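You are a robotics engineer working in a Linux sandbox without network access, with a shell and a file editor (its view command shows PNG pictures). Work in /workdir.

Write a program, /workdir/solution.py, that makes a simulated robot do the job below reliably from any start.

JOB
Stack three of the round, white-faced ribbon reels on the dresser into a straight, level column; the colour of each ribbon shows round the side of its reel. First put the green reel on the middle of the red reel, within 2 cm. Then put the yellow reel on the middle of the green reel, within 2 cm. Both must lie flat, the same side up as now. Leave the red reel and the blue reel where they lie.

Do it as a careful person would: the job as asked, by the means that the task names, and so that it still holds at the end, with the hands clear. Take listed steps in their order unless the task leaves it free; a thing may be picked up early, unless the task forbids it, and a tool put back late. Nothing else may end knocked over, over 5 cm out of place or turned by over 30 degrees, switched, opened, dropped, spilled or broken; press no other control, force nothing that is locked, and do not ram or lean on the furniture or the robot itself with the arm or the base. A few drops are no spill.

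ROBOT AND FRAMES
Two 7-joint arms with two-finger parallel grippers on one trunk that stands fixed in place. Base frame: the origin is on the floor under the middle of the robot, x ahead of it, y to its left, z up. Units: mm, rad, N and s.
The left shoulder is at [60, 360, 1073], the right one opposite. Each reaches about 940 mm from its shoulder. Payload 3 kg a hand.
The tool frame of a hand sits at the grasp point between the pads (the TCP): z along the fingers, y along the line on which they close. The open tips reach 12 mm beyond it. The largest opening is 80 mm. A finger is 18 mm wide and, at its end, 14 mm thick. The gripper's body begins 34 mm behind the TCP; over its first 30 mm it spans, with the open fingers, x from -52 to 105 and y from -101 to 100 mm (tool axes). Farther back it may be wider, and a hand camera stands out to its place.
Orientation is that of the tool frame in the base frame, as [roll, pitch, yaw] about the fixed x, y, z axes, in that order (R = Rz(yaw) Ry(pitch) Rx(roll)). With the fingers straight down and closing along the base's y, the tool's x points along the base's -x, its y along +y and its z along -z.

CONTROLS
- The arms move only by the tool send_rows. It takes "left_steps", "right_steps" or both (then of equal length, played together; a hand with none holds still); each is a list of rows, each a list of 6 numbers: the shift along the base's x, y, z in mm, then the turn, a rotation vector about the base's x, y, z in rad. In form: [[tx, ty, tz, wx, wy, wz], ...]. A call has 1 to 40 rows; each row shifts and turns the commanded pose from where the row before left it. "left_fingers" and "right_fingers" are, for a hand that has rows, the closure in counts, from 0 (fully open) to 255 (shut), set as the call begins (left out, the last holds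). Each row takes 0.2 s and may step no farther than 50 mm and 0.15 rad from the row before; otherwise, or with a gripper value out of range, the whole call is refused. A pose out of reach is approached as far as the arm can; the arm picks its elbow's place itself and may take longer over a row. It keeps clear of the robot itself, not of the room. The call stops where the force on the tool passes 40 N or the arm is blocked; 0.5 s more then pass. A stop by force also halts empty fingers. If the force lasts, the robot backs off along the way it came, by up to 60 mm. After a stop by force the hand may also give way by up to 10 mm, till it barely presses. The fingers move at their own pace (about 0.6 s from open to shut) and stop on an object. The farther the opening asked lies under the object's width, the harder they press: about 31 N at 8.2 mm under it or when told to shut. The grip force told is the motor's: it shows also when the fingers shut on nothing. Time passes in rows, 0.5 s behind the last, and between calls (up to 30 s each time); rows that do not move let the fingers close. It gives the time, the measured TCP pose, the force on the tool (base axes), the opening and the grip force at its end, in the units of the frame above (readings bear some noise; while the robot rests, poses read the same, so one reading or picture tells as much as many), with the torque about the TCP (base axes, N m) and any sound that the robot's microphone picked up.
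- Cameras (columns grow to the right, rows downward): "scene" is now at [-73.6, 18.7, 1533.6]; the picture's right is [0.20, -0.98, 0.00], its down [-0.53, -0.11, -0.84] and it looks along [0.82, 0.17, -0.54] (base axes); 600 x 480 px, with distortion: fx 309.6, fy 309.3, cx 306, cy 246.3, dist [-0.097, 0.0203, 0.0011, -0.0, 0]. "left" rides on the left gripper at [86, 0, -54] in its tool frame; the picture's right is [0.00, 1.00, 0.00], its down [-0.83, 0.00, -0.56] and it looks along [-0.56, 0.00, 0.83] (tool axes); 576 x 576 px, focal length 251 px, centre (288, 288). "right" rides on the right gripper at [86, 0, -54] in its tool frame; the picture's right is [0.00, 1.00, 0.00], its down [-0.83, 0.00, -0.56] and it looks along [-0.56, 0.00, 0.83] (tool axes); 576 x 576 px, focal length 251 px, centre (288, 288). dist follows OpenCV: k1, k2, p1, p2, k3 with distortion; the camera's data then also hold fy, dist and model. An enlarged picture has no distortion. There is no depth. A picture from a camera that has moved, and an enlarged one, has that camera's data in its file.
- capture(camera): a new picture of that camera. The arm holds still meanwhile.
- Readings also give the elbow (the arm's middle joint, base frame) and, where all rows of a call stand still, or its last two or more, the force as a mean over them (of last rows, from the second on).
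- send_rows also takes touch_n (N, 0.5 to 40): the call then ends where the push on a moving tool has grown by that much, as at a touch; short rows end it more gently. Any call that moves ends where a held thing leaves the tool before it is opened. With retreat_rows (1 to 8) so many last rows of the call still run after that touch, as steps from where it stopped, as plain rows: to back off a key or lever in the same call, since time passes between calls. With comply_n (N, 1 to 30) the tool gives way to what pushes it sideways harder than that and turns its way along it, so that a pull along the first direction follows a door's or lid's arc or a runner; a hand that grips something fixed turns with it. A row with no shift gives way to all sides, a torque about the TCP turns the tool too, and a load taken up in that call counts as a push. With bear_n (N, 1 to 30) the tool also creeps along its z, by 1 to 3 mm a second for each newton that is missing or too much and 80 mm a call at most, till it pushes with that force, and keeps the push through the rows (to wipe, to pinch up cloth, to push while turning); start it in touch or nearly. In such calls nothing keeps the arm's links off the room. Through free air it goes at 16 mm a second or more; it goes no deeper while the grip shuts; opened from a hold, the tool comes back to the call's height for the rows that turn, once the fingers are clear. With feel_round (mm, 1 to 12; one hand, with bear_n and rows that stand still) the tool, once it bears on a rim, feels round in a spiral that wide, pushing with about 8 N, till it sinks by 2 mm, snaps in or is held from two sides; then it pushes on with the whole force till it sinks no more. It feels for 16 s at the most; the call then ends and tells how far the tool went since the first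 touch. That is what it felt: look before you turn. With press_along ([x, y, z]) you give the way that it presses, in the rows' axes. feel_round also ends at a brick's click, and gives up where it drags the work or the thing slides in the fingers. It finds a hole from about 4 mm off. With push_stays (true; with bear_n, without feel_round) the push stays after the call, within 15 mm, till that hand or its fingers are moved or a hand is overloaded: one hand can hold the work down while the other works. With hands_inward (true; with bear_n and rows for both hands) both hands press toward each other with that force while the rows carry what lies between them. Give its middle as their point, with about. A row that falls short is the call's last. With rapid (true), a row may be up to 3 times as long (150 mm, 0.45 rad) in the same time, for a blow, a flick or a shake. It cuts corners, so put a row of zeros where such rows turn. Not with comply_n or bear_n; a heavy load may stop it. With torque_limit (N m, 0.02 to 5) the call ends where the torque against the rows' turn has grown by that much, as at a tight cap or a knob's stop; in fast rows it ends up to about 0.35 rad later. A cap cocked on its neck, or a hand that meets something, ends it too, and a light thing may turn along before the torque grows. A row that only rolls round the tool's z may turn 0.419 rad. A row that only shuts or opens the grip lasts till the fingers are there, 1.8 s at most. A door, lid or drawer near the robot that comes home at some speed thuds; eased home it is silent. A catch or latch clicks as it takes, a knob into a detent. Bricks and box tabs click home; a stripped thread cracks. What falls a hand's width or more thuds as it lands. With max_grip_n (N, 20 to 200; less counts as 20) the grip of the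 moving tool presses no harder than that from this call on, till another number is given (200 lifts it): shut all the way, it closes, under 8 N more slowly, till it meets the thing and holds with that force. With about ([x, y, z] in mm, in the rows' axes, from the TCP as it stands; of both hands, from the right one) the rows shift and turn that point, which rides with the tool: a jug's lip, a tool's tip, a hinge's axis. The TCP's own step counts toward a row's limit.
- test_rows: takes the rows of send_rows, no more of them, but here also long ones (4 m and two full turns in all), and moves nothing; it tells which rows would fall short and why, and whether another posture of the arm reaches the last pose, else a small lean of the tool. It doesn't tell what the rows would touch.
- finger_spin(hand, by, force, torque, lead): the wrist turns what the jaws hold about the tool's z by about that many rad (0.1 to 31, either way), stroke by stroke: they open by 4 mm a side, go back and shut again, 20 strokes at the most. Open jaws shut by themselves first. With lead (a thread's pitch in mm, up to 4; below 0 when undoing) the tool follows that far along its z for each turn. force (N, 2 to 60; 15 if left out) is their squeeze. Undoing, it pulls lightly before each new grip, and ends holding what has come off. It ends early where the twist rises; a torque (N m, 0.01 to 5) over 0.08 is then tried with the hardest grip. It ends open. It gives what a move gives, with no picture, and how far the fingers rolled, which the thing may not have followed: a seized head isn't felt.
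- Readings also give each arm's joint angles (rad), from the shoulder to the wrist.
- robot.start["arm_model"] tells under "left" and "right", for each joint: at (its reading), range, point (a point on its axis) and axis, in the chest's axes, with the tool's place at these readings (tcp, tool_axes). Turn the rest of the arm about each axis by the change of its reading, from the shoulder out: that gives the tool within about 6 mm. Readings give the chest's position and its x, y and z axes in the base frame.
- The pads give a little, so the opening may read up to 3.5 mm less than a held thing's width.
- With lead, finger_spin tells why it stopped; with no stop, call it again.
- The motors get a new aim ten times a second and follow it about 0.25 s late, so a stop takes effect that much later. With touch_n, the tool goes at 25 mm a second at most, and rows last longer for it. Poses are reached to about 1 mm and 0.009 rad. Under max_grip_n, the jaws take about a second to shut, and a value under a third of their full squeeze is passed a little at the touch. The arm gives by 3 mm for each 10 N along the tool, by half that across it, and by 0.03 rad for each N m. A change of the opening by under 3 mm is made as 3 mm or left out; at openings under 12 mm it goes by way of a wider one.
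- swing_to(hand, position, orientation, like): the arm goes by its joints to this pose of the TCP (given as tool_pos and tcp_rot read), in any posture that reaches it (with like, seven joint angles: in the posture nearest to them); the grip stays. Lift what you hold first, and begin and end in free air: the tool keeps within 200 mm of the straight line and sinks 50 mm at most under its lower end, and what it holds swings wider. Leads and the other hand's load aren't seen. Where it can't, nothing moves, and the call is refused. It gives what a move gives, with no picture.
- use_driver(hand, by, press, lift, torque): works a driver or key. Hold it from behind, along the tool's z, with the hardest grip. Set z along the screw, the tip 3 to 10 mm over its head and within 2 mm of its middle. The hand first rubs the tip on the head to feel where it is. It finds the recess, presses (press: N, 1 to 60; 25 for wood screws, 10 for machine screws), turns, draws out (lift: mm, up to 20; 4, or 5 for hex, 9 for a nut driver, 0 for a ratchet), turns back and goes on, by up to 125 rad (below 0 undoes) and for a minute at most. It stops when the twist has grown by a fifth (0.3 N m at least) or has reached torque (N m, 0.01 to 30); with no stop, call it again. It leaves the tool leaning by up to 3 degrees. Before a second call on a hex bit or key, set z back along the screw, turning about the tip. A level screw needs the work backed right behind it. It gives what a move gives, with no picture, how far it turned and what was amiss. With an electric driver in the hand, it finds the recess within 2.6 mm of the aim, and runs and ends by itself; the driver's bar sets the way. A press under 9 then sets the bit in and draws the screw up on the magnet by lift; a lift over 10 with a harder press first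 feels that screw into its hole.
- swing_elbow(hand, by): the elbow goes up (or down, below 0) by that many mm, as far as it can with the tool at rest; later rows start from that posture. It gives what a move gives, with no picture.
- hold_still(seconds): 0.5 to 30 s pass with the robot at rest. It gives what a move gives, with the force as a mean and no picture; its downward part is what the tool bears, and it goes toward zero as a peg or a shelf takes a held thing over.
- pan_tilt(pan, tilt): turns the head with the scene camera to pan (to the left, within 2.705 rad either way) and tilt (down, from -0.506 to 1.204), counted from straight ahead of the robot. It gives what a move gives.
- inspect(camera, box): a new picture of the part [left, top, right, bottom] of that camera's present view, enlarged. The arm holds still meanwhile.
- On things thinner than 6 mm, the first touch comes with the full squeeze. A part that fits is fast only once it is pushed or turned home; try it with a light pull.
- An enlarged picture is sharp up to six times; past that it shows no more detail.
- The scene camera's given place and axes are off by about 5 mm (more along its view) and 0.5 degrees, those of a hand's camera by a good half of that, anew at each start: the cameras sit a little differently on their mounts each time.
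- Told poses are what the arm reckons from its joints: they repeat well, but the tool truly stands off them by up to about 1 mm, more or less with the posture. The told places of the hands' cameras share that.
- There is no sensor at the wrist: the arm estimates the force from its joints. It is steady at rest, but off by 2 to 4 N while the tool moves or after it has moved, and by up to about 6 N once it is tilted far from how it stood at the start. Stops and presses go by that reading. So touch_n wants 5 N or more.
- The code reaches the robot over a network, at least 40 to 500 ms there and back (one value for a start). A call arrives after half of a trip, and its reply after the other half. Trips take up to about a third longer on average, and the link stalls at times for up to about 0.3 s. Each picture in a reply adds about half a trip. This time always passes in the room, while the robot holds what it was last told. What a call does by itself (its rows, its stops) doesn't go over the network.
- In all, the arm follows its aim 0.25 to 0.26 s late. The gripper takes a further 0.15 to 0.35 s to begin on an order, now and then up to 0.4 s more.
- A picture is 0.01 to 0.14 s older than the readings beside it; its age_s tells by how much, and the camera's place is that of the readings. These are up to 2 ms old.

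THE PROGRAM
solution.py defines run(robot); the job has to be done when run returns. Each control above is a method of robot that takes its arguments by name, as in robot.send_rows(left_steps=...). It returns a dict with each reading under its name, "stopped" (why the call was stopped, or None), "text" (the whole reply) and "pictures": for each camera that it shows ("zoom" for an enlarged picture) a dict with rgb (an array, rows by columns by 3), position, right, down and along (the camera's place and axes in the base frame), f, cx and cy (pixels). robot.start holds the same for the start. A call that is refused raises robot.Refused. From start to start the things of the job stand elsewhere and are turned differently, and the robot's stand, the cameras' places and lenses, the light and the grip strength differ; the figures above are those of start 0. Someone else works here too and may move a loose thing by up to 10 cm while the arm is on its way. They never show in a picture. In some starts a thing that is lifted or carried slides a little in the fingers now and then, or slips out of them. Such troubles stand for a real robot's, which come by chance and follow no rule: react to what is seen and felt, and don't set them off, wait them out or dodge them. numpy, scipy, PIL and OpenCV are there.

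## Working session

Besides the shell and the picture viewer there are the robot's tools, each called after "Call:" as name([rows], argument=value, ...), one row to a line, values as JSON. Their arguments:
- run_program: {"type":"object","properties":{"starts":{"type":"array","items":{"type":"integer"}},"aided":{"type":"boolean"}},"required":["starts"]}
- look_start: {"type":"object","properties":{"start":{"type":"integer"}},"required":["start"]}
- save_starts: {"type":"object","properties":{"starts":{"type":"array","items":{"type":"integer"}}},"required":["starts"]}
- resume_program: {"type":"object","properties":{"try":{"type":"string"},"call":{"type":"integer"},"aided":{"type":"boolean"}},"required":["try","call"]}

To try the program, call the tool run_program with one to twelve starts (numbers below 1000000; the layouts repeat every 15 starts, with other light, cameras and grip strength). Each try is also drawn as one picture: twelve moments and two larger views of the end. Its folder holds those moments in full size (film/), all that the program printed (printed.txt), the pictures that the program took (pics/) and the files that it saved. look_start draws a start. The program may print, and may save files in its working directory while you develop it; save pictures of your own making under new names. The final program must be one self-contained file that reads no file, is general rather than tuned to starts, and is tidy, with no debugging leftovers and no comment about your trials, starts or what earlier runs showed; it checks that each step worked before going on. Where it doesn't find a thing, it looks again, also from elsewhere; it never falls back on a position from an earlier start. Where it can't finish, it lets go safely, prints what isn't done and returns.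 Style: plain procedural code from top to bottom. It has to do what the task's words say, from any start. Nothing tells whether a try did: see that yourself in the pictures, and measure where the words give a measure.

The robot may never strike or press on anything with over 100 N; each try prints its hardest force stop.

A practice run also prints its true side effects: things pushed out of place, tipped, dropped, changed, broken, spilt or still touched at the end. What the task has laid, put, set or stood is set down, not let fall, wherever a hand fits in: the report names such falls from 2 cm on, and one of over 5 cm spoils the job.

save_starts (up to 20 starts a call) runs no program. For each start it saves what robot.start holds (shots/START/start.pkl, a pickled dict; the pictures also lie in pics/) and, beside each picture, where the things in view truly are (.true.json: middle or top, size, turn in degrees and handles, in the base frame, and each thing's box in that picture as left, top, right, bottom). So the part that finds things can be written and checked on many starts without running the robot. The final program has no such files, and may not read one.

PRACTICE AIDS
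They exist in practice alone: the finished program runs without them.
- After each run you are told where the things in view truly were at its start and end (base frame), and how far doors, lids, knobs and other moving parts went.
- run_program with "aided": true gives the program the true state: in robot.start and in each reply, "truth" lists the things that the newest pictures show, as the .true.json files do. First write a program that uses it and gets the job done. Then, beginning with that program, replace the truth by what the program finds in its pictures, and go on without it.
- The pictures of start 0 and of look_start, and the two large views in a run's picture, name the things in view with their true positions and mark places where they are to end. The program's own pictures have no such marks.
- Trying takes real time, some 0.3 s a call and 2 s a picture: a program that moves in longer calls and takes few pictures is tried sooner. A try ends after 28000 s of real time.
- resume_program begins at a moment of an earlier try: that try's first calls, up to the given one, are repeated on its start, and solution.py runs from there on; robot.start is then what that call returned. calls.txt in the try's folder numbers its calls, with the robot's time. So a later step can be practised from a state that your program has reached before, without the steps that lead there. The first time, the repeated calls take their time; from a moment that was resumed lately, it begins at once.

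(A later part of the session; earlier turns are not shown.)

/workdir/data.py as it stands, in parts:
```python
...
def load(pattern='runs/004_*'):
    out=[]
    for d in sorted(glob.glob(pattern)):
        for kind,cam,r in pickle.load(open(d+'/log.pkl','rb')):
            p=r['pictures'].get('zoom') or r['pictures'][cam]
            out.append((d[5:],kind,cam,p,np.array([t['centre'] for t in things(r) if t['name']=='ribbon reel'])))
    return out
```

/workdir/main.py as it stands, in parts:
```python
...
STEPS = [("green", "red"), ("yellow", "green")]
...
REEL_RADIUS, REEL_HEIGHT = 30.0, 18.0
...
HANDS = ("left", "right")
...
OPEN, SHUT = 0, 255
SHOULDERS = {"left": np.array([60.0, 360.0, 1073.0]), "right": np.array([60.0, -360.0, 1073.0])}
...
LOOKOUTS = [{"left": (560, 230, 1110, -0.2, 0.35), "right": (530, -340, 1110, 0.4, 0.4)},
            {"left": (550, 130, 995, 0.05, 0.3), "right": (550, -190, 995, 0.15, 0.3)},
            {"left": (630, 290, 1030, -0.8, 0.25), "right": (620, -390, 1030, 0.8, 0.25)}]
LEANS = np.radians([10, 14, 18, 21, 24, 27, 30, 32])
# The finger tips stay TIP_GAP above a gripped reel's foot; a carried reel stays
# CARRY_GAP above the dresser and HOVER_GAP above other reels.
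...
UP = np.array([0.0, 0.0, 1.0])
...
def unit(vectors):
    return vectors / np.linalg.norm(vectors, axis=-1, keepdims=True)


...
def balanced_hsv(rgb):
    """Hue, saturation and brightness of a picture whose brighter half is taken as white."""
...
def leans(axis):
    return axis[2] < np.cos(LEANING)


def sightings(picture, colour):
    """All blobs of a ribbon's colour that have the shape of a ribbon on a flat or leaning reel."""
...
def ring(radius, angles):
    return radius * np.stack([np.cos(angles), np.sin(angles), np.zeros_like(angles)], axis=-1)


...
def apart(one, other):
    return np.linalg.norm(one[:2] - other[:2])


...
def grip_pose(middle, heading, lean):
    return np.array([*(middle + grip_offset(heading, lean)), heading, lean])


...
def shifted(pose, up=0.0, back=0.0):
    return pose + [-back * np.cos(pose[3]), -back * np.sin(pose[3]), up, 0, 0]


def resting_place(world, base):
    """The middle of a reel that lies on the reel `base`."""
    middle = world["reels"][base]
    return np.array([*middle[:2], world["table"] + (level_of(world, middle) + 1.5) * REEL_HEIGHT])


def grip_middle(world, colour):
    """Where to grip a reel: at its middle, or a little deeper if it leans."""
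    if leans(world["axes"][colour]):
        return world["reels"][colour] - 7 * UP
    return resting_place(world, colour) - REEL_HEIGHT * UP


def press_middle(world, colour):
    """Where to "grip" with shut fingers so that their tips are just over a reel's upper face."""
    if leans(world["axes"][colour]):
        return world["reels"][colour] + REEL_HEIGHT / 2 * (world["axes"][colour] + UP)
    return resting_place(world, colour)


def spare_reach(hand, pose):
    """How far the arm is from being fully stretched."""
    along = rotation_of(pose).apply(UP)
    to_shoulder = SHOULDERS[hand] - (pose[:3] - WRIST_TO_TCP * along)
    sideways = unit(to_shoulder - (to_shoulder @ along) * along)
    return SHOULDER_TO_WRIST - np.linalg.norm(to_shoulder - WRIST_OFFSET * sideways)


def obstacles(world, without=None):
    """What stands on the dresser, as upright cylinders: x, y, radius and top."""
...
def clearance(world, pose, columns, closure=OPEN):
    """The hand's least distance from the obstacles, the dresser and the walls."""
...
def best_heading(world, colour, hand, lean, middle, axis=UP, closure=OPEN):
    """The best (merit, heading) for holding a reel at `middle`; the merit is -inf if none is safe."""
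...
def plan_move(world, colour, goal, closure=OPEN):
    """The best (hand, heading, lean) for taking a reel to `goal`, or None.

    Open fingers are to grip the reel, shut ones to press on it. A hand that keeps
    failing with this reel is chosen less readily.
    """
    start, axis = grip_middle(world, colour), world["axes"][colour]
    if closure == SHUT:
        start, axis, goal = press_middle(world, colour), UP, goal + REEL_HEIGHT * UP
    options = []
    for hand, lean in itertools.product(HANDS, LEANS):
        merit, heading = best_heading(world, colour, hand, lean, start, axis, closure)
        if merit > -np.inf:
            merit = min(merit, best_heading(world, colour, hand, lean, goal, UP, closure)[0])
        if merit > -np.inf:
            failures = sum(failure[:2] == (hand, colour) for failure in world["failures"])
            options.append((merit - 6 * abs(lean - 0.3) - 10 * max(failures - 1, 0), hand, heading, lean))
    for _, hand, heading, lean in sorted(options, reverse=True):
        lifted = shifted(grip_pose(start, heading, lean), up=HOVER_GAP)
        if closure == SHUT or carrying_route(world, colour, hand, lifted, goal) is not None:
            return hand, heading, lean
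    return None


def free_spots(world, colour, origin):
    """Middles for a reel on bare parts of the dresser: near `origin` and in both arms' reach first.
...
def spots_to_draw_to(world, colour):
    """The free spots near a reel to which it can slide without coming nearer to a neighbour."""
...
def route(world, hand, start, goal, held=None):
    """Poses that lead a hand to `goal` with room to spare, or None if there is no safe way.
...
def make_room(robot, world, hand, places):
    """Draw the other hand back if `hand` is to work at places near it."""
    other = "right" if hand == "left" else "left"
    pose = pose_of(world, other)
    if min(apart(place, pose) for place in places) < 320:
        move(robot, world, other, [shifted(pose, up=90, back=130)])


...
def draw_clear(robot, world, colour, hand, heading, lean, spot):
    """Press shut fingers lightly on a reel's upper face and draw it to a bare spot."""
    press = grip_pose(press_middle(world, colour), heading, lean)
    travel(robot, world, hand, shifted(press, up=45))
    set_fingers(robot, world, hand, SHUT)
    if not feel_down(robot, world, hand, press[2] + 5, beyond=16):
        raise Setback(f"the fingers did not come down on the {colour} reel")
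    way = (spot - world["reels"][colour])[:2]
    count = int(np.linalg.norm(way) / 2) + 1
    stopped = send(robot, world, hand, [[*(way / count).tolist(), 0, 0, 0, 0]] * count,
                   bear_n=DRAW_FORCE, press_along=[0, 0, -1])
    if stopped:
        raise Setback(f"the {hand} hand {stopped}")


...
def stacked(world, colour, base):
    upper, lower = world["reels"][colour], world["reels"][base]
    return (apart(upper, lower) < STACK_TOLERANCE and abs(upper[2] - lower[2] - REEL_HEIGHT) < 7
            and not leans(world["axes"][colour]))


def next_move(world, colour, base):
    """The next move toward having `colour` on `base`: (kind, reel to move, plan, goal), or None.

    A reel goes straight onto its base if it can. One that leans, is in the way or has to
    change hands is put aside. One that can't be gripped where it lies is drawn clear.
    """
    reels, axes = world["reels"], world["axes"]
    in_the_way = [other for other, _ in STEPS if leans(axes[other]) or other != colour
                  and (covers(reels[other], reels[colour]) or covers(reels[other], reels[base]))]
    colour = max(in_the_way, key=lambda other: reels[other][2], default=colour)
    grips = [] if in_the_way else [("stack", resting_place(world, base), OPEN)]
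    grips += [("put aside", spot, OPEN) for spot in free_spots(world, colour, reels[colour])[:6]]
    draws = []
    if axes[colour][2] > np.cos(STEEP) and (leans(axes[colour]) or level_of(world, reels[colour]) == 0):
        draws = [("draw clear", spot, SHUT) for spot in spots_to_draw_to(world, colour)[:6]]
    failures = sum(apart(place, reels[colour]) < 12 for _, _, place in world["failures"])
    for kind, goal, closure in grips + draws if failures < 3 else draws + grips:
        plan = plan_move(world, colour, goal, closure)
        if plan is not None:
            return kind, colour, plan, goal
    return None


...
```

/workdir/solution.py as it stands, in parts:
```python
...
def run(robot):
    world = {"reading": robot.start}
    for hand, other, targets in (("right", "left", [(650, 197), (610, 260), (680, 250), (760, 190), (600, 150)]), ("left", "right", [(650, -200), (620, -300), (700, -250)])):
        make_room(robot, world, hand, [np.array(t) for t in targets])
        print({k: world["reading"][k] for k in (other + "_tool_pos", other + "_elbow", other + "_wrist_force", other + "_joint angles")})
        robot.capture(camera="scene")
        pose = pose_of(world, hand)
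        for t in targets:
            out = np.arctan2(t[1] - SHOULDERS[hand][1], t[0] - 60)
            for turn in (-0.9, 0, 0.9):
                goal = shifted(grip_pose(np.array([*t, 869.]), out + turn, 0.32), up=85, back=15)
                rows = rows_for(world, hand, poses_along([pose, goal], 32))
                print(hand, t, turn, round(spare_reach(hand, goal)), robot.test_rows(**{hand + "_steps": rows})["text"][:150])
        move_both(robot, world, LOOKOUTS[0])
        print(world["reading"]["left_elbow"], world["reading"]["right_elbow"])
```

View /workdir/runs/017_start102/film.png

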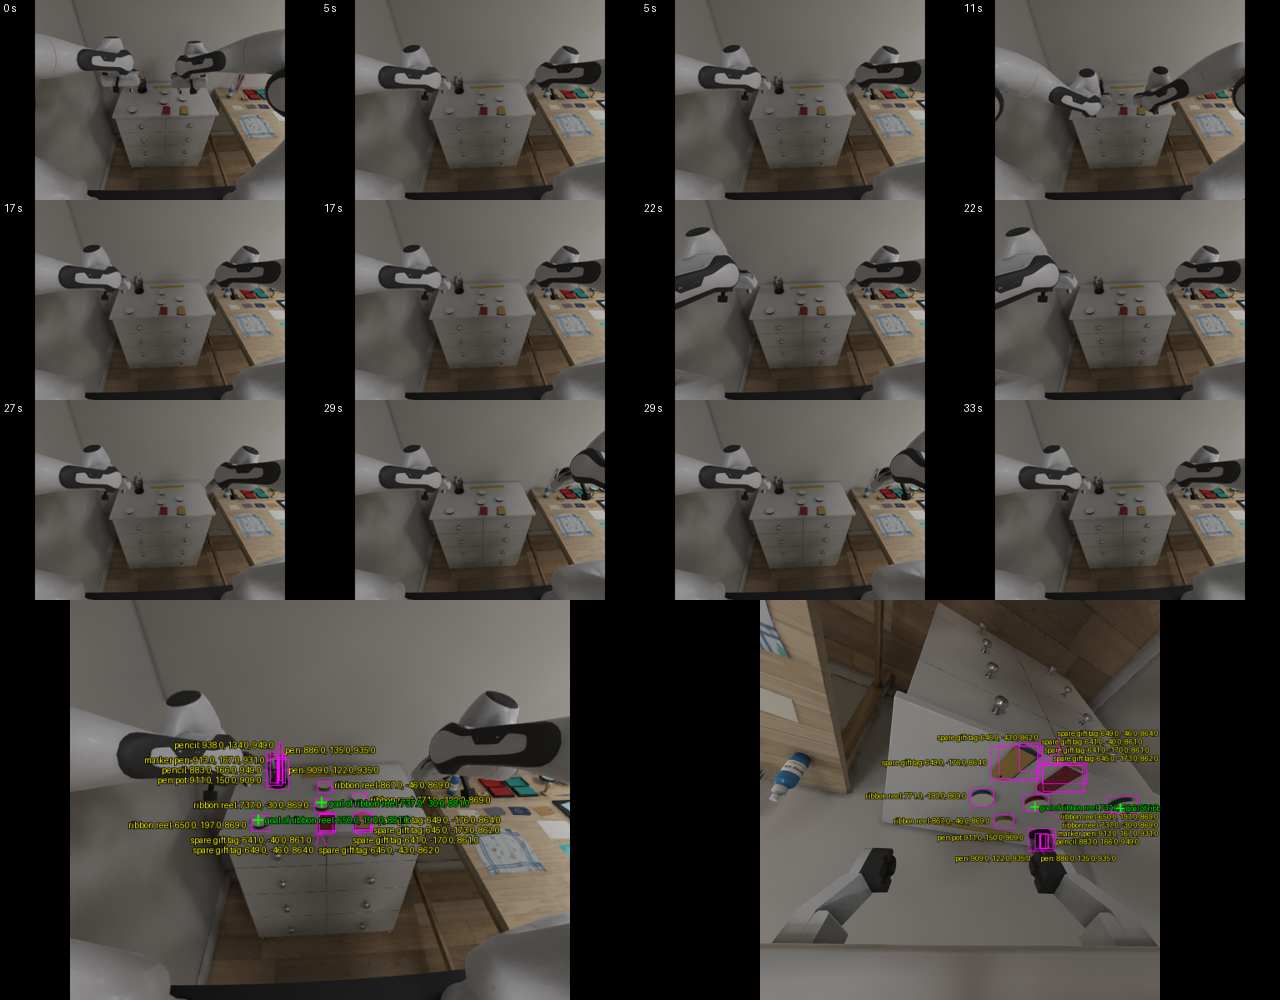

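```bash
cd /workdir && sed -i 's/shifted(pose, up=90, back=130)/shifted(pose, up=80, back=70)/' main.py solution.py && sed -i 's/\[:150\]/[:90]/; s/for turn in (-0.9, 0, 0.9)/for turn in (-0.7, 0, 0.7)/; s/, ("left", "right", \[(650, -200), (620, -300), (700, -250)\])):/,):/' solution.py && tail -15 solution.py
```

```text
def run(robot):
    world = {"reading": robot.start}
    for hand, other, targets in (("right", "left", [(650, 197), (610, 260), (680, 250), (760, 190), (600, 150)]),):
        make_room(robot, world, hand, [np.array(t) for t in targets])
        print({k: world["reading"][k] for k in (other + "_tool_pos", other + "_elbow", other + "_wrist_force", other + "_joint angles")})
        robot.capture(camera="scene")
        pose = pose_of(world, hand)
        for t in targets:
            out = np.arctan2(t[1] - SHOULDERS[hand][1], t[0] - 60)
            for turn in (-0.7, 0, 0.7):
                goal = shifted(grip_pose(np.array([*t, 869.]), out + turn, 0.32), up=85, back=15)
                rows = rows_for(world, hand, poses_along([pose, goal], 32))
                print(hand, t, turn, round(spare_reach(hand, goal)), robot.test_rows(**{hand + "_steps": rows})["text"][:90])
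        move_both(robot, world, LOOKOUTS[0])
        print(world["reading"]["left_elbow"], world["reading"]["right_elbow"])
```

Call:
resume_program(try="015_start102", call=19)

```text
start 102: the program ran to its end; ended at 26 s after 19 calls; force stops 0; side effects: none; picture: runs/018_start102/film.png
truly, at the start (base frame, mm): ribbon reel middle [650.0, 197.0, 869.0], turned -150.0 degrees; ribbon reel middle [737.0, -30.0, 869.0], turned 94.0 degrees; ribbon reel middle [867.0, -46.0, 869.0], turned -57.0 degrees; spare gift tag middle [649.0, -176.0, 864.0], turned -5.0 degrees; spare gift tag middle [645.0, -173.0, 862.0], turned 0.0 degrees; spare gift tag middle [641.0, -170.0, 861.0], turned -10.0 degrees; spare gift tag middle [649.0, -46.0, 864.0], turned -5.0 degrees; spare gift tag middle [645.0, -43.0, 862.0], turned 0.0 degrees; spare gift tag middle [641.0, -40.0, 861.0], turned -10.0 degrees; ribbon reel middle [771.0, -180.0, 869.0], turned -90.0 degrees; pencil middle [883.0, 166.0, 949.0], turned -29.0 degrees; pen middle [886.0, 135.0, 935.0], turned 29.0 degrees; top right dresser drawer middle [761.0, -224.0, 735.0], slid to 0.0 (shut 0.0, open 343.0); marker pen middle [913.0, 167.0, 931.0], turned 17.0 degrees; pen middle [909.0, 122.0, 935.0], turned 91.0 degrees; pen pot middle [911.0, 150.0, 909.0], turned -90.0 degrees
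truly, at the end (base frame, mm): ribbon reel middle [650.0, 197.0, 869.0], turned -150.0 degrees; ribbon reel middle [737.0, -30.0, 869.0], turned 94.0 degrees; ribbon reel middle [867.0, -46.0, 869.0], turned -57.0 degrees; spare gift tag middle [649.0, -176.0, 864.0], turned -5.0 degrees; spare gift tag middle [645.0, -173.0, 862.0], turned 0.0 degrees; spare gift tag middle [641.0, -170.0, 861.0], turned -10.0 degrees; pencil middle [883.0, 166.0, 949.0], turned -29.0 degrees; ribbon reel middle [771.0, -180.0, 869.0], turned -90.0 degrees; spare gift tag middle [641.0, -40.0, 861.0], turned -10.0 degrees; spare gift tag middle [645.0, -43.0, 862.0], turned 0.0 degrees; pen middle [886.0, 135.0, 935.0], turned 29.0 degrees; spare gift tag middle [649.0, -46.0, 864.0], turned -5.0 degrees; marker pen middle [913.0, 167.0, 931.0], turned 17.0 degrees; pen middle [909.0, 122.0, 935.0], turned 91.0 degrees; pen pot middle [911.0, 150.0, 909.0], turned -90.0 degrees; pencil middle [938.0, 134.0, 949.0], turned 150.0 degrees
truly, parts that move: top right dresser drawer slides from 0 (shut) to 343 (open) mm: 0 at the start, 0 to 0 on the way, 0 at the end
{'left_tool_pos': [492.8, 243.7, 1190.0], 'left_elbow': [-36.0, 373.9, 1385.0], 'left_wrist_force': [0.5, -0.5, -0.3], 'left_joint angles': [0.195, -0.557, 0.063, 2.414, 0.019, 0.935, 0.047]}
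right (650, 197) -0.7 51 every row is in reach
right (650, 197) 0 70 every row is in reach
right (650, 197) 0.7 51 every row is in reach
right (610, 260) -0.7 33 right hand would fall short: row 16, 17, 18, 19, 20 (row 16: the arm would meet the other 
right (610, 260) 0 53 every row is in reach
right (610, 260) 0.7 33 right hand would fall short: row 20 (row 20: the arm would meet the other arm; short by 10
right (680, 250) -0.7 -7 right hand would fall short: row 19, 20 (row 19: the arm would meet the other arm; short b
right (680, 250) 0 12 every row is in reach
right (680, 250) 0.7 -7 right hand would fall short: row 20 (row 20: the arm is stretched; short by 7.0 mm and 0.0
right (760, 190) -0.7 -28 right hand would fall short: row 19 (row 19: the arm is stretched; short by 31.0 mm and 0.
right (760, 190) 0 -9 right hand would fall short: row 19 (row 19: the arm is stretched; short by 9.0 mm and 0.0
right (760, 190) 0.7 -28 right hand would fall short: row 19 (row 19: the arm is stretched; short by 30.0 mm and 0.
right (600, 150) -0.7 119 right hand would fall short: row 17 (row 17: the arm would meet the other arm; short by 20
right (600, 150) 0 138 every row is in reach
right (600, 150) 0.7 119 every row is in reach
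[47.9, 356.1, 1399.1] [0.9, -390.1, 1393.0]
```

```bash
cd /workdir && python3 - <<'EOF'
s = open('main.py').read()
def rep(a, b):
    global s
    assert s.count(a) == 1, (s.count(a), a)
    s = s.replace(a, b)
rep('shifted(pose, up=80, back=70)', 'shifted(pose, up=90, back=120)')
rep('''            failures = sum(failure[:2] == (hand, colour) for failure in world["failures"])
            options.append((merit - 6 * abs(lean - 0.3) - 10 * max(failures - 1, 0), hand, heading, lean))
''', '''            failures = sum(failure[:2] == (hand, colour) for failure in world["failures"])
            merit -= 6 * abs(lean - 0.3) + 0.01 * abs(start[1] - SHOULDERS[hand][1]) + 10 * max(failures - 1, 0)
            options.append((merit, hand, heading, lean))
''')
open('main.py', 'w').write(s)
EOF
ls; ls shots/0 shots/0/pics; python3 -c "
import json;d=json.load(open('shots/0/pics/000_scene.true.json'));print(type(d), json.dumps(d)[:900])"; nproc
```

```text
data.py
devfoot.py
m.png
m2.png
m_left0.png
m_left1.png
m_right0.png
m_right1.png
m_scene0.png
m_scene1.png
main.py
main_v1.py
main_v2.py
perc.py
pics
prof.png
prof.py
runs
sabot.py
shots
solution.py
start0
stats.npy
t1.py
t2.py
t3.py
t4.py
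t5.py
t6.py
t7.py
t8.py
tab.py
tr.sh
shots/0:
pics
start.pkl

shots/0/pics:
000_left.json
000_left.png
000_left.true.json
000_right.json
000_right.png
000_right.true.json
000_scene.json
000_scene.png
000_scene.true.json
<class 'dict'> {"time_s": 0.0, "things": [{"name": "ribbon reel", "centre": [767.0, 254.0, 869.0], "size": [60.0, 60.0, 18.0], "yaw": -31.0, "tilt": 0, "foot_top_z": [860.0, 878.0], "box": [280, 262, 297, 276]}, {"name": "ribbon reel", "centre": [764.0, 140.0, 869.0], "size": [60.0, 60.0, 18.0], "yaw": -140.0, "tilt": 0, "foot_top_z": [860.0, 878.0], "box": [312, 267, 328, 282]}, {"name": "ribbon reel", "centre": [839.0, -32.0, 869.0], "size": [60.0, 60.0, 18.0], "yaw": -34.0, "tilt": 0, "foot_top_z": [860.0, 878.0], "box": [363, 260, 380, 274]}, {"name": "spare gift tag", "centre": [720.0, -145.0, 861.0], "size": [90.0, 56.0, 2.0], "yaw": -10.0, "tilt": 0, "foot_top_z": [860.0, 861.0], "box": [394, 293, 413, 307]}, {"name": "spare gift tag", "centre": [724.0, -148.0, 862.0], "size": [90.0, 56.0, 2.0], "yaw": 0.0, "tilt": 0, "foot_top_z": [861.0, 863.0], "box": [397, 286, 416, 306]}, {"name": "spare gi
2
```

```bash
cd /workdir && cat data.py | head -40; sed -n 1,60p t6.py
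```

```text
import pickle,glob,numpy as np,re
def things(r):
    T=r.get('truth',[]);return T if isinstance(T,list) else T['things']
def load(pattern='runs/004_*'):
    out=[]
    for d in sorted(glob.glob(pattern)):
        for kind,cam,r in pickle.load(open(d+'/log.pkl','rb')):
            p=r['pictures'].get('zoom') or r['pictures'][cam]
            out.append((d[5:],kind,cam,p,np.array([t['centre'] for t in things(r) if t['name']=='ribbon reel'])))
    return out
from main import *
from data import *
np.set_printoptions(precision=1,suppress=True)
D=load('runs/004_start8')
Z=[d for d in D if d[1]=='zoom']
print(np.unique(np.vstack([d[4] for d in D if d[1] in('zoom','raw')]),axis=0))
for d in Z:
    p=with_hsv(d[3])
    print(d[2],p['position'],[(s['middle'],np.degrees(np.arcsin(s['axis'][:2])),round(s['match'],2)) for s in sightings(p,'red')])
ims=[cv2.resize(d[3]['rgb'][...,::-1],(400,330)) for d in Z]
while len(ims)%3: ims.append(ims[0]*0)
cv2.imwrite('m.png',np.clip(1.5*np.vstack([np.hstack(ims[i:i+3]) for i in range(0,len(ims),3)]),0,255).astype('u1'))
```

```bash
cd /workdir && cat > t9.py <<'EOF'
import json, glob, sys, time
import main
from main import *
def layout(k):
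    reels, tags, pot = {}, set(), None
    for f in glob.glob(f'shots/{k}/pics/*.true.json'):
        for t in json.load(open(f))['things']:
            c = tuple(t['centre'])
            if t['name'] == 'ribbon reel': reels[c] = t['yaw']
            if t['name'] == 'spare gift tag': tags.add(c)
            if t['name'] == 'pen pot': pot = c
            if t['name'] == 'marker pen' and pot is None: pot = (c[0]-2, c[1]-17, 909)
            if t['name'] == 'pencil' and t['yaw'] == -29 and pot is None: pot = (c[0]+28, c[1]-16, 909)
    return sorted(reels, key=lambda c: -c[1]), sorted(tags), pot
if __name__ == '__main__':
    for k in range(15):
        r, t, p = layout(k); print(k, [c[:2] for c in r], p, [c[:2] for c in t if c[2] == 862])
EOF
python3 t9.py
```

```text
0 [(767.0, 254.0), (764.0, 140.0), (839.0, -32.0), (850.0, -155.0)] (911.0, 100.0, 909) [(724.0, -148.0), (724.0, -18.0)]
1 [(778.0, 93.0), (660.0, 37.0), (861.0, -133.0), (891.0, -230.0)] (911.0, 100.0, 909) [(765.0, -223.0), (765.0, -93.0)]
2 [(627.0, 175.0), (653.0, 56.0), (771.0, -35.0), (800.0, -165.0)] (861.0, 100.0, 909) [(674.0, -158.0), (674.0, -28.0)]
3 [(611.0, 241.0), (658.0, 59.0), (846.0, -152.0), (722.0, -180.0)] (861.0, 150.0, 909) [(596.0, -173.0), (596.0, -43.0)]
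4 [(659.0, 253.0), (711.0, -72.0), (824.0, -195.0), (800.0, -291.0)] (861.0, 100.0, 909) [(674.0, -284.0), (674.0, -154.0)]
5 [(667.0, 105.0), (807.0, -59.0), (864.0, -217.0)] (911.0, 100.0, 909.0) [(724.0, -332.0), (724.0, -202.0)]
6 [(629.0, 252.0), (749.0, 158.0), (844.0, -13.0), (850.0, -121.0)] (911.0, 150.0, 909) [(724.0, -114.0), (724.0, 16.0)]
7 [(826.0, 92.0), (807.0, -24.0), (915.0, -218.0)] None [(774.0, -305.0), (774.0, -175.0)]
8 [(693.0, 176.0), (722.0, 88.0), (844.0, -128.0), (800.0, -293.0)] (861.0, 150.0, 909.0) [(674.0, -286.0), (674.0, -156.0)]
9 [(808.0, 107.0), (749.0, -24.0), (870.0, -121.0), (850.0, -253.0)] (911.0, 150.0, 909) [(724.0, -246.0), (724.0, -116.0)]
10 [(632.0, 246.0), (774.0, 166.0), (859.0, -64.0), (850.0, -189.0)] (911.0, 100.0, 909) [(724.0, -182.0), (724.0, -52.0)]
11 [(734.0, 119.0), (707.0, -11.0), (776.0, -124.0), (800.0, -344.0)] (861.0, 100.0, 909) [(674.0, -337.0), (674.0, -207.0)]
12 [(650.0, 197.0), (737.0, -30.0), (867.0, -46.0), (771.0, -180.0)] (911.0, 150.0, 909) [(645.0, -173.0), (645.0, -43.0)]
13 [(833.0, 203.0), (650.0, 79.0), (862.0, -293.0), (850.0, -378.0)] (911.0, 100.0, 909) [(724.0, -371.0), (724.0, -241.0)]
14 [(629.0, 202.0), (758.0, 185.0), (825.0, -63.0), (800.0, -184.0)] (861.0, 100.0, 909) [(674.0, -177.0), (674.0, -47.0)]
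```

```bash
cd /workdir && cat > t10.py <<'EOF'
import sys, time, collections
import main
from main import *
from t9 import layout
def get(k):
    r, tags, pot = layout(k)
    if k == 5: r.append((850., -339., 869.))
    if k == 7: r.append((900., -312., 869.)); pot = (961., 100., 909)
    return {c: np.array(p) for c, p in zip(('green', 'red', 'yellow', 'blue'), r)}, np.array([t for t in tags if t[2] == 862]), np.array([*pot[:2], 860.])
def sim(reels, tags, pot, places):
    def fake(picture, pts):
        sat = (np.abs(pts[:, None, :2] - tags[:, :2]) < [50, 36]).all(2).any(1) * 0.6
        return np.stack([sat * 0, sat, sat * 0 + 1], 1)
    main.hsv_at = fake
    w = {'table': 860., 'reels': dict(reels), 'axes': {c: UP for c in reels}, 'pot': pot, 'places': places + [pot[:2]] + [m[:2] for m in reels.values()], 'pictures': [0], 'failures': []}
    seq = []
    for _ in range(8):
        todo = [s for s in STEPS if not stacked(w, *s)]
        if not todo: return seq, True
        ch = next_move(w, *todo[0])
        if ch is None: return seq, False
        kind, colour, plan, goal = ch
        hand, heading, lean = plan
        if kind != 'draw clear':
            hover = shifted(grip_pose(grip_middle(w, colour), heading, lean), up=60, back=15)
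        else:
            hover = shifted(grip_pose(press_middle(w, colour), heading, lean), up=45)
        rest = np.array(LOOKOUTS[0][hand], float)
        note = '' if route(w, hand, rest, hover) is not None else '!noapproach'
        w['reels'][colour] = goal
        if kind != 'draw clear':
            m, h = best_heading(w, colour, hand, lean, goal)
            end = grip_pose(goal, h, lean); end[2] = max(945, end[2] + 20)
            if route(w, hand, end, rest) is None: note += '!nowithdraw'
        w['places'].append(goal[:2])
        seq.append(kind[0] + colour[0] + hand[0].upper() + note)
    return seq, False
if __name__ == '__main__':
    rng = np.random.default_rng(int(sys.argv[1]))
    n = int(sys.argv[2]); tally = collections.Counter()
    for k in range(15):
        reels, tags, pot = get(k)
        t0 = time.time(); print(k, 'plain', sim(reels, tags, pot, []), round(time.time() - t0, 1), flush=True)
        for c in sys.argv[3].split(','):
            done = 0
            while done < n:
                d = ring(rng.uniform(30, 100), np.array(rng.uniform(0, 6.283)))
                p = reels[c] + d
                if min(apart(p, q) for o, q in reels.items() if o != c) < 66 or apart(p, pot) < 76: continue
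                if not (pot[0] - 290 < p[0] < pot[0] + 20 and pot[1] - 550 < p[1] < pot[1] + 170): continue
                done += 1
                seq, ok = sim({**reels, c: p}, tags, pot, [reels[c][:2]])
                tally[c, ok, len(seq)] += 1
                if not ok or len(seq) > 3 or '!' in ''.join(seq): print('   ', k, c, p[:2].round(), 'OK' if ok else 'FAIL', seq, flush=True)
    print(sorted(tally.items()))
EOF
export OMP_NUM_THREADS=1 OPENBLAS_NUM_THREADS=1
(timeout 560 python3 t10.py 1 8 green > o1.txt &  timeout 560 python3 t10.py 2 8 yellow > o2.txt; wait); cat o1.txt; grep -v plain o2.txt
```

```text
0 plain (['sgL', 'syR'], True) 0.3
1 plain (['sgL', 'syR'], True) 0.4
2 plain (['sgL', 'syR'], True) 0.5
3 plain (['sgL', 'syR'], True) 0.5
4 plain (['sgL', 'syR'], True) 0.4
5 plain (['sgL', 'syR'], True) 0.4
6 plain (['sgL', 'syL'], True) 0.4
7 plain (['sgL', 'syR'], True) 0.3
8 plain (['sgL', 'syR'], True) 0.4
9 plain (['sgL', 'syR'], True) 0.4
10 plain (['sgL', 'syR'], True) 0.3
11 plain (['sgL', 'syR'], True) 0.5
12 plain (['sgL', 'syR'], True) 0.3
13 plain (['sgL', 'syR'], True) 0.3
14 plain (['sgL', 'syL'], True) 0.4
[(('green', True, 2), 120)]
    0 yellow [912.  15.] FAIL ['sgL']
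    0 yellow [880.  24.] FAIL ['sgL']
    7 yellow [ 970. -139.] FAIL ['sgL']
    12 yellow [889.   2.] FAIL ['sgL']
    12 yellow [902.  28.] FAIL ['sgL']
    12 yellow [915. -28.] FAIL ['sgL']
    12 yellow [883.  28.] FAIL ['sgL']
[(('yellow', False, 1), 7), (('yellow', True, 2), 113)]
```

```bash
cd /workdir && for d in 008_start10 008_start13 014_start7; do echo $d; grep -E "inspect" runs/$d/trace.txt | head -3 | cut -c1-200; done; python3 - <<'EOF'
import pickle
s=pickle.load(open('shots/0/start.pkl','rb'))
m=s['arm_model']['left']
print(m if not isinstance(m,dict) else {k:(v if k!='joints' else [(j['at'],j['range']) for j in v]) for k,v in m.items()})
EOF
ls runs/015_start102/pics | head -80 | tr '\n' ' '
```

```text
008_start10
4 inspect scene [([632.0, 246.0, 869.0], 0), ([774.0, 166.0, 869.0], 0), ([859.0, -64.0, 869.0], 0)]
14 inspect left [([673.0, 203.0, 869.0], 0), ([774.0, 166.0, 869.0], 0), ([859.0, -64.0, 869.0], 0)]
18 inspect scene [([686.0, 190.0, 869.0], 0), ([774.0, 166.0, 869.0], 0), ([859.0, -64.0, 869.0], 0)]
008_start13
4 inspect scene [([833.0, 203.0, 869.0], 0), ([650.0, 79.0, 869.0], 0), ([862.0, -293.0, 869.0], 0)]
14 inspect left [([735.0, 222.0, 869.0], 0), ([650.0, 79.0, 869.0], 0), ([862.0, -293.0, 869.0], 0)]
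36 inspect left [([649.0, 84.0, 906.0], 0), ([650.0, 79.0, 869.0], 0), ([862.0, -293.0, 869.0], 0)]
014_start7
4 inspect scene [([826.0, 92.0, 869.0], 0), ([807.0, -24.0, 869.0], 0), ([915.0, -218.0, 869.0], 0), ([900.0, -312.0, 869.0], 0)]
17 inspect left [([763.0, 52.0, 869.0], 0), ([807.0, -24.0, 869.0], 0), ([915.0, -218.0, 869.0], 0)]
22 inspect scene [([763.0, 52.0, 869.0], 0), ([807.0, -24.0, 869.0], 0), ([915.0, -218.0, 869.0], 0), ([900.0, -312.0, 869.0], 0)]
{'at': [0.0295, -0.07906, -0.00908, 1.97344, -0.0007, 1.24704, 0.02077], 'range': [[-2.86234, 2.86234], [-1.72788, 1.72788], [-2.86234, 2.86234], [0.10472, 3.03687], [-2.86234, 2.86234], [-0.57596, 3.12414], [-3.64774, 2.07694]], 'point': [[60.0, 360.0, 0.0], [60.0, 360.0, 0.0], [35.0, 360.7, 315.0], [117.3, 359.1, 321.5], [507.5, 351.1, 277.7], [507.5, 351.1, 277.7], [595.5, 349.3, 170.7]], 'axis': [[0.0, 0.0, -1.0], [0.0294, 0.9996, 0.0], [0.079, -0.0023, -0.9969], [0.0203, 0.9998, -0.0007], [-0.9479, 0.0195, 0.3179], [0.0206, 0.9998, -0.0001], [-0.0002, 0.0001, 1.0]], 'slides': [False, False, False, False, False, False, False], 'tcp': [595.5, 349.3, 70.7], 'tool_axes': [[-1.0, -0.0002, -0.0002], [-0.0002, 1.0, -0.0001], [0.0002, -0.0001, -1.0]]}
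000_left.json 000_left.png 000_right.json 000_right.png 000_scene.json 000_scene.png 003_scene.json 003_scene.png 004_zoom.json 004_zoom.png 005_zoom.json 005_zoom.png 006_left.json 006_left.png 007_zoom.json 007_zoom.png 008_zoom.json 008_zoom.png 009_right.json 009_right.png 010_zoom.json 010_zoom.png 011_zoom.json 011_zoom.png 014_left.json 014_left.png 015_zoom.json 015_zoom.png 016_zoom.json 016_zoom.png 017_right.json 017_right.png 018_zoom.json 018_zoom.png 019_zoom.json 019_zoom.png 028_scene.json 028_scene.png 029_zoom.json 029_zoom.png 030_zoom.json 030_zoom.png 031_left.json 031_left.png 032_zoom.json 032_zoom.png 033_zoom.json 033_zoom.png 034_right.json 034_right.png 035_zoom.json 035_zoom.png 036_zoom.json 036_zoom.png 039_left.json 039_left.png 040_zoom.json 040_zoom.png 041_zoom.json 041_zoom.png 042_right.json 042_right.png 043_zoom.json 043_zoom.png 044_zoom.json 044_zoom.png 050_left.json 050_left.png 051_zoom.json 051_zoom.png 064_left.json 064_left.png 065_zoom.json 065_zoom.png 075_scene.json 075_scene.png 076_zoom.json 076_zoom.png 077_zoom.json 077_zoom.png 
```

```bash
cd /workdir && cat > t11.py <<'EOF'
import sys, glob, json
from main import *
d, colour = sys.argv[1], sys.argv[2]
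for f in sorted(glob.glob(d + '/pics/*_zoom.png')):
    j = json.load(open(f[:-3] + 'json'))
    rgb = cv2.imread(f)[..., ::-1]
    if len(sys.argv) > 3: print(j); break
    p = {k: np.array(v) if isinstance(v, list) else v for k, v in j.items()}
    p.update(hsv=balanced_hsv(rgb), camera='x')
    s = [(x['middle'].round().tolist(), round(x['match'], 2)) for x in sightings(p, colour) if x['match'] > 0.85]
    if s: print(f[-12:], p['position'].round(), s)
EOF
python3 t11.py runs/015_start102 yellow x; python3 t11.py runs/015_start102 yellow
```

```text
{'position': [-74.8, -4.5, 1523.0], 'right': [-0.0507, -0.9987, 0.0], 'down': [-0.6275, 0.0318, -0.7779], 'along': [0.7769, -0.0395, -0.6283], 'f': 1138.1, 'cx': 516.6, 'cy': 228.2, 'age_s': 0.029}
004_zoom.png [ -75.   -4. 1523.] [([859.0, -49.0, 871.0], np.float64(0.95))]
005_zoom.png [ -75.   -4. 1523.] [([870.0, -49.0, 864.0], np.float64(0.94))]
007_zoom.png [ 462.  249. 1131.] [([885.0, -62.0, 851.0], np.float64(0.89))]
008_zoom.png [ 462.  249. 1131.] [([864.0, -47.0, 865.0], np.float64(0.96))]
010_zoom.png [ 437. -380. 1126.] [([876.0, -33.0, 863.0], np.float64(0.97))]
011_zoom.png [ 437. -380. 1126.] [([889.0, -23.0, 855.0], np.float64(0.9))]
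018_zoom.png [ 452. -205. 1022.] [([873.0, -40.0, 867.0], np.float64(0.96))]
019_zoom.png [ 452. -205. 1022.] [([891.0, -34.0, 860.0], np.float64(0.92))]
029_zoom.png [ -75.   -4. 1523.] [([857.0, -49.0, 872.0], np.float64(0.94))]
030_zoom.png [ -75.   -4. 1523.] [([875.0, -50.0, 859.0], np.float64(0.95))]
032_zoom.png [ 462.  249. 1132.] [([885.0, -62.0, 851.0], np.float64(0.9))]
033_zoom.png [ 462.  249. 1132.] [([861.0, -45.0, 867.0], np.float64(0.94))]
035_zoom.png [ 436. -381. 1125.] [([876.0, -33.0, 864.0], np.float64(0.95))]
036_zoom.png [ 436. -381. 1125.] [([896.0, -18.0, 851.0], np.float64(0.92))]
043_zoom.png [ 453. -206. 1022.] [([874.0, -40.0, 867.0], np.float64(0.96))]
044_zoom.png [ 453. -206. 1022.] [([894.0, -32.0, 859.0], np.float64(0.89))]
076_zoom.png [ -75.   -4. 1523.] [([859.0, -49.0, 871.0], np.float64(0.95))]
077_zoom.png [ -75.   -4. 1523.] [([866.0, -49.0, 866.0], np.float64(0.93))]
079_zoom.png [ 462.  249. 1131.] [([882.0, -60.0, 853.0], np.float64(0.87))]
080_zoom.png [ 462.  249. 1131.] [([864.0, -47.0, 865.0], np.float64(0.95))]
082_zoom.png [ 437. -380. 1126.] [([881.0, -30.0, 860.0], np.float64(0.93))]
083_zoom.png [ 437. -380. 1126.] [([894.0, -20.0, 852.0], np.float64(0.93))]
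098_zoom.png [ 437. -380. 1126.] [([832.0, -38.0, 857.0], np.float64(0.94))]
099_zoom.png [ 437. -380. 1126.] [([839.0, -31.0, 852.0], np.float64(0.94))]
106_zoom.png [ 453. -206. 1022.] [([822.0, -51.0, 866.0], np.float64(0.96))]
107_zoom.png [ 453. -206. 1022.] [([831.0, -48.0, 863.0], np.float64(0.92))]
112_zoom.png [715. -93. 962.] [([815.0, -56.0, 866.0], np.float64(0.97))]
122_zoom.png [642. -73. 955.] [([730.0, -28.0, 922.0], np.float64(0.96))]
131_zoom.png [ -75.   -4. 1523.] [([716.0, -31.0, 920.0], np.float64(0.95))]
134_zoom.png [ 463.  250. 1131.] [([727.0, -21.0, 908.0], np.float64(0.95))]
135_zoom.png [ 463.  250. 1131.] [([725.0, -19.0, 910.0], np.float64(0.94))]
137_zoom.png [ 437. -380. 1126.] [([735.0, -25.0, 906.0], np.float64(0.97))]
138_zoom.png [ 437. -380. 1126.] [([737.0, -23.0, 905.0], np.float64(0.96))]
```

```bash
cd /workdir && python3 - <<'EOF'
s = open('main.py').read()
def rep(a, b):
    global s
    assert s.count(a) == 1, (s.count(a), a)
    s = s.replace(a, b)
rep('''LEANS = np.radians([10, 14, 18, 21, 24, 27, 30, 32])
''', '''# Leans for gripping a reel and for pressing on one, which may reach farther.
LEANS = {OPEN: np.radians([10, 14, 18, 21, 24, 27, 30, 32]), SHUT: np.radians([10, 18, 24, 32, 40, 48, 55])}
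''')
rep('itertools.product(HANDS, LEANS)', 'itertools.product(HANDS, LEANS[closure])')
open('main.py', 'w').write(s)
EOF
export OMP_NUM_THREADS=1 OPENBLAS_NUM_THREADS=1
(timeout 570 python3 t10.py 3 25 yellow > o1.txt &  timeout 570 python3 t10.py 2 12 red,green > o2.txt; wait); grep -v plain o1.txt; grep -v plain o2.txt
```

```text
    0 yellow [901.  21.] FAIL ['sgL']
    0 yellow [912.  23.] FAIL ['sgL']
    6 yellow [910.  51.] FAIL ['sgL']
    6 yellow [901.  21.] FAIL ['sgL']
    7 yellow [ 972. -259.] FAIL ['sgL']
    7 yellow [ 970. -204.] FAIL ['sgL']
    7 yellow [ 973. -255.] FAIL ['sgL']
    7 yellow [ 970. -167.] FAIL ['sgL']
    7 yellow [ 976. -286.] FAIL ['sgL']
    7 yellow [ 969. -171.] FAIL ['sgL']
    10 yellow [921. -33.] FAIL ['sgL']
    10 yellow [896.  22.] FAIL ['sgL']
    12 yellow [911. -15.] FAIL ['sgL']
    12 yellow [894.  24.] FAIL ['sgL']
[(('yellow', False, 1), 14), (('yellow', True, 2), 343), (('yellow', True, 3), 18)]
    7 red [904.  -1.] FAIL ['pgL', 'pgL', 'pgL', 'pgL', 'pgL', 'pgL', 'pgL', 'pgL']
    9 green [896.  68.] FAIL []
[(('green', False, 0), 1), (('green', True, 2), 178), (('green', True, 3), 1), (('red', False, 8), 1), (('red', True, 2), 174), (('red', True, 3), 5)]
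```

```bash
cd /workdir && cat > t12.py <<'EOF'
from t10 import *
cases = [(0,'yellow',(901,21)),(6,'yellow',(910,51)),(6,'yellow',(901,21)),(7,'yellow',(972,-259)),(7,'yellow',(970,-167)),(10,'yellow',(921,-33)),(10,'yellow',(896,22)),(12,'yellow',(911,-15)),(12,'yellow',(894,24)),(9,'green',(896,68)),(7,'red',(904,-1))]
if __name__ == '__main__':
  for k,c,p in cases:
    reels,tags,pot = get(k); old = reels[c]
    print(k,c,p,sim({**reels, c: np.array([*p,869.])},tags,pot,[old[:2]]))
    places=[m[:2] for m in reels.values()]+[pot[:2],np.array(p)]
    reels[c]=np.array([*p,869.])
    if c=='yellow': reels['green']=reels['red']+18*UP
    w = {'table': 860., 'reels': reels, 'axes': {c: UP for c in reels}, 'pot': pot, 'places': places, 'pictures': [0], 'failures': []}
    print('  spots', [s[:2].tolist() for s in spots_to_draw_to(w,c)][:6], 'free', [s[:2].tolist() for s in free_spots(w,c,reels[c])][:3])
    for hand in HANDS:
        m = press_middle(w,c); out=np.arctan2(m[1]-SHOULDERS[hand][1], m[0]-60)
        print('  ',hand,[(round(np.degrees(l)), round(spare_reach(hand,grip_pose(m,out,l))), round(clearance(w,grip_pose(m,out,l),obstacles(w,c),SHUT)), float(np.round(best_heading(w,c,hand,l,m,UP,SHUT)[0]))) for l in LEANS[SHUT][2:]])
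EOF
python3 t12.py
```

```text
0 yellow (901, 21) (['sgL'], False)
  spots [[810.0, 0.0], [825.0, 0.0], [810.0, 15.0], [840.0, 0.0], [825.0, 15.0], [795.0, 30.0]] free [[810.0, 0.0], [825.0, 0.0], [810.0, 15.0]]
   left [(24, -22, 0, -inf), (32, -3, 0, -inf), (40, 11, 0, -inf), (48, 20, -5, -inf), (55, 23, -19, -inf)]
   right [(24, -38, 0, -inf), (32, -19, 0, -inf), (40, -5, 0, -inf), (48, 4, -5, -inf), (55, 7, -19, -inf)]
6 yellow (910, 51) (['sgL'], False)
  spots [[810.0, 15.0], [825.0, 0.0], [810.0, 30.0], [825.0, 15.0], [840.0, 0.0], [825.0, 30.0]] free [[810.0, 0.0], [810.0, 15.0], [825.0, 0.0]]
   left [(24, -20, 0, -inf), (32, -1, 0, -inf), (40, 14, 0, -inf), (48, 22, -5, -inf), (55, 25, -19, -inf)]
   right [(24, -59, 0, -inf), (32, -40, 0, -inf), (40, -26, 3, -inf), (48, -17, -5, -inf), (55, -14, -19, -inf)]
6 yellow (901, 21) (['sgL'], False)
  spots [[810.0, 0.0], [825.0, 0.0], [810.0, 15.0], [840.0, 0.0], [825.0, 15.0], [810.0, -15.0]] free [[810.0, 0.0], [825.0, 0.0], [810.0, 15.0]]
   left [(24, -22, 0, -inf), (32, -3, 0, -inf), (40, 11, 0, -inf), (48, 20, -5, -inf), (55, 23, -19, -inf)]
   right [(24, -38, 9, -inf), (32, -19, 16, -inf), (40, -5, 11, -inf), (48, 4, -5, -inf), (55, 7, -19, -inf)]
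7 yellow (972, -259) (['sgL'], False)
  spots [[885.0, -195.0], [885.0, -210.0], [900.0, -180.0], [870.0, -225.0], [900.0, -195.0], [900.0, -210.0]] free [[840.0, -120.0], [855.0, -120.0], [855.0, -105.0]]
   left [(24, -217, 23, -inf), (32, -198, 26, -inf), (40, -183, 11, -inf), (48, -174, -5, -inf), (55, -170, -19, -inf)]
   right [(24, -33, 32, -inf), (32, -14, 21, -inf), (40, 0, 10, -inf), (48, 9, -5, -inf), (55, 12, -19, -inf)]
7 yellow (970, -167) (['sgL'], False)
  spots [[885.0, -105.0], [885.0, -120.0], [870.0, -135.0], [900.0, -90.0], [900.0, -105.0], [885.0, -135.0]] free [[840.0, -120.0], [855.0, -105.0], [870.0, -90.0]]
   left [(24, -167, 29, -inf), (32, -148, 26, -inf), (40, -133, 11, -inf), (48, -123, -5, -inf), (55, -120, -19, -inf)]
   right [(24, -45, 42, -inf), (32, -26, 26, -inf), (40, -12, 11, -inf), (48, -3, -5, -inf), (55, 0, -19, -inf)]
10 yellow (921, -33) (['sgL'], False)
  spots [[825.0, 0.0], [825.0, -15.0], [840.0, 0.0], [840.0, -15.0], [855.0, 0.0], [825.0, -30.0]] free [[795.0, 0.0], [810.0, 0.0], [795.0, -15.0]]
   left [(24, -62, 0, -inf), (32, -43, 0, -inf), (40, -28, 0, -inf), (48, -19, -5, -inf), (55, -16, -19, -inf)]
   right [(24, -36, 0, -inf), (32, -17, 0, -inf), (40, -3, 4, -inf), (48, 6, -5, -inf), (55, 9, -19, -inf)]
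10 yellow (896, 22) (['sgL'], False)
  spots [[795.0, 0.0], [810.0, 0.0], [795.0, 15.0], [825.0, 0.0], [810.0, 15.0], [795.0, -15.0]] free [[795.0, 0.0], [810.0, 0.0], [795.0, 15.0]]
   left [(24, -17, 0, -inf), (32, 2, 0, -inf), (40, 16, 0, -inf), (48, 25, -5, -inf), (55, 28, -19, -inf)]
   right [(24, -34, 0, -inf), (32, -15, 0, -inf), (40, -1, 0, -inf), (48, 8, -5, -inf), (55, 11, -19, -inf)]
12 yellow (911, -15) (['sgL'], False)
  spots [[825.0, 0.0], [840.0, 0.0], [855.0, 0.0], [825.0, 15.0], [840.0, -15.0], [870.0, 0.0]] free [[825.0, 0.0], [840.0, 0.0], [855.0, 0.0]]
   left [(24, -45, 1, -inf), (32, -26, 1, -inf), (40, -12, 1, -inf), (48, -3, -5, -inf), (55, 0, -19, -inf)]
   right [(24, -33, 28, -inf), (32, -14, 17, -inf), (40, 0, 11, -inf), (48, 9, -5, -inf), (55, 12, -19, -inf)]
12 yellow (894, 24) (['sgL'], False)
  spots [[825.0, 0.0], [825.0, 15.0], [840.0, 0.0], [810.0, 30.0], [840.0, 15.0], [855.0, 0.0]] free [[825.0, 0.0], [825.0, 15.0], [840.0, 0.0]]
   left [(24, -14, 0, -inf), (32, 5, 0, -inf), (40, 19, 0, -inf), (48, 28, -5, -inf), (55, 30, -19, -inf)]
   right [(24, -33, 14, -inf), (32, -14, 3, -inf), (40, 0, 0, -inf), (48, 9, -5, -inf), (55, 12, -19, -inf)]
9 green (896, 68) ([], False)
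  spots [[810.0, 45.0], [825.0, 30.0], [795.0, 60.0], [825.0, 45.0], [840.0, 15.0], [810.0, 60.0]] free [[810.0, 45.0], [825.0, 30.0], [795.0, 60.0]]
   left [(24, -1, 0, -inf), (32, 18, 0, -inf), (40, 32, 0, -inf), (48, 41, -5, -inf), (55, 44, -19, -inf)]
   right [(24, -54, 0, -inf), (32, -35, 0, -inf), (40, -21, 1, -inf), (48, -12, -5, -inf), (55, -9, -19, -inf)]
7 red (904, -1) (['pgL', 'pgL', 'pgL', 'pgL', 'pgL', 'pgL', 'pgL', 'pgL'], False)
  spots [[810.0, 0.0], [825.0, 0.0], [840.0, 0.0], [810.0, -15.0], [855.0, 0.0], [825.0, -15.0]] free [[810.0, 0.0], [825.0, 0.0], [840.0, 0.0]]
   left [(24, -33, 0, -inf), (32, -14, 0, -inf), (40, 0, 0, -inf), (48, 9, -5, -inf), (55, 12, -19, -inf)]
   right [(24, -32, 22, -inf), (32, -13, 26, -inf), (40, 1, 11, -inf), (48, 10, -5, -inf), (55, 13, -19, -inf)]
```

```bash
cd /workdir && python3 - <<'EOF'
s = open('main.py').read()
def rep(a, b):
    global s
    assert s.count(a) == 1, (s.count(a), a)
    s = s.replace(a, b)
rep('[10, 18, 24, 32, 40, 48, 55]', '[10, 18, 24, 30, 36, 41]')
rep('''def press_middle(world, colour):
    """Where to "grip" with shut fingers so that their tips are just over a reel's upper face."""
    if leans(world["axes"][colour]):
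        return world["reels"][colour] + REEL_HEIGHT / 2 * (world["axes"][colour] + UP)
    return resting_place(world, colour)
''', '''def drawing_way(world, colour, spot):
    """Where shut fingers "grip" before and after drawing a reel to `spot`: just over its upper face."""
    middle, axis = world["reels"][colour], world["axes"][colour]
    way = (spot - middle) * (1 - UP)
    if leans(axis):
        start = middle + REEL_HEIGHT / 2 * (axis + UP)
    else:
        start = resting_place(world, colour) + 0.55 * REEL_RADIUS * unit(way)
    return start, np.array([*(start + way)[:2], spot[2] + REEL_HEIGHT])
''')
rep('''        start, axis, goal = press_middle(world, colour), UP, goal + REEL_HEIGHT * UP
''', '''        (start, goal), axis = drawing_way(world, colour, goal), UP
''')
rep('''    press = grip_pose(press_middle(world, colour), heading, lean)
''', '''    start, end = drawing_way(world, colour, spot)
    press = grip_pose(start, heading, lean)
''')
rep('''    way = (spot - world["reels"][colour])[:2]
''', '''    way = (end - start)[:2]
''')
rep('''    colour = max(in_the_way, key=lambda other: reels[other][2], default=colour)
    grips = [] if in_the_way else [("stack", resting_place(world, base), OPEN)]
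''', '''    colour = max(in_the_way, key=lambda other: reels[other][2], default=colour)
    top = resting_place(world, base)
    if not in_the_way and all(best_heading(world, colour, hand, lean, top)[0] == -np.inf
                              for hand in HANDS for lean in LEANS[OPEN]):
        return None
    grips = [] if in_the_way else [("stack", top, OPEN)]
''')
open('main.py', 'w').write(s)
t = open('t10.py').read().replace('press_middle(w, colour)', 'drawing_way(w, colour, goal)[0]')
open('t10.py', 'w').write(t)
EOF
cat > t13.py <<'EOF'
from t10 import *
from t12 import cases
for k,c,p in cases:
    reels,tags,pot = get(k); old = reels[c]
    t=time.time(); print(k,c,p,sim({**reels, c: np.array([*p,869.])},tags,pot,[old[:2]]), round(time.time()-t,1))
EOF
python3 t13.py
```

```text
0 yellow (901, 21) (['sgL', 'dyR', 'syL'], True) 0.6
6 yellow (910, 51) (['sgL', 'dyL', 'syL'], True) 0.6
6 yellow (901, 21) (['sgL', 'dyR', 'syL'], True) 0.6
7 yellow (972, -259) (['sgL', 'dyR', 'syR'], True) 0.5
7 yellow (970, -167) (['sgL', 'dyR', 'syR'], True) 0.5
10 yellow (921, -33) (['sgL', 'dyR', 'syL'], True) 0.6
10 yellow (896, 22) (['sgL', 'dyR', 'syL'], True) 0.6
12 yellow (911, -15) (['sgL', 'dyR', 'syL'], True) 0.6
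12 yellow (894, 24) (['sgL', 'dyR', 'syL'], True) 0.7
9 green (896, 68) (['dgL', 'sgL', 'syR'], True) 0.6
7 red (904, -1) ([], False) 0.0
```

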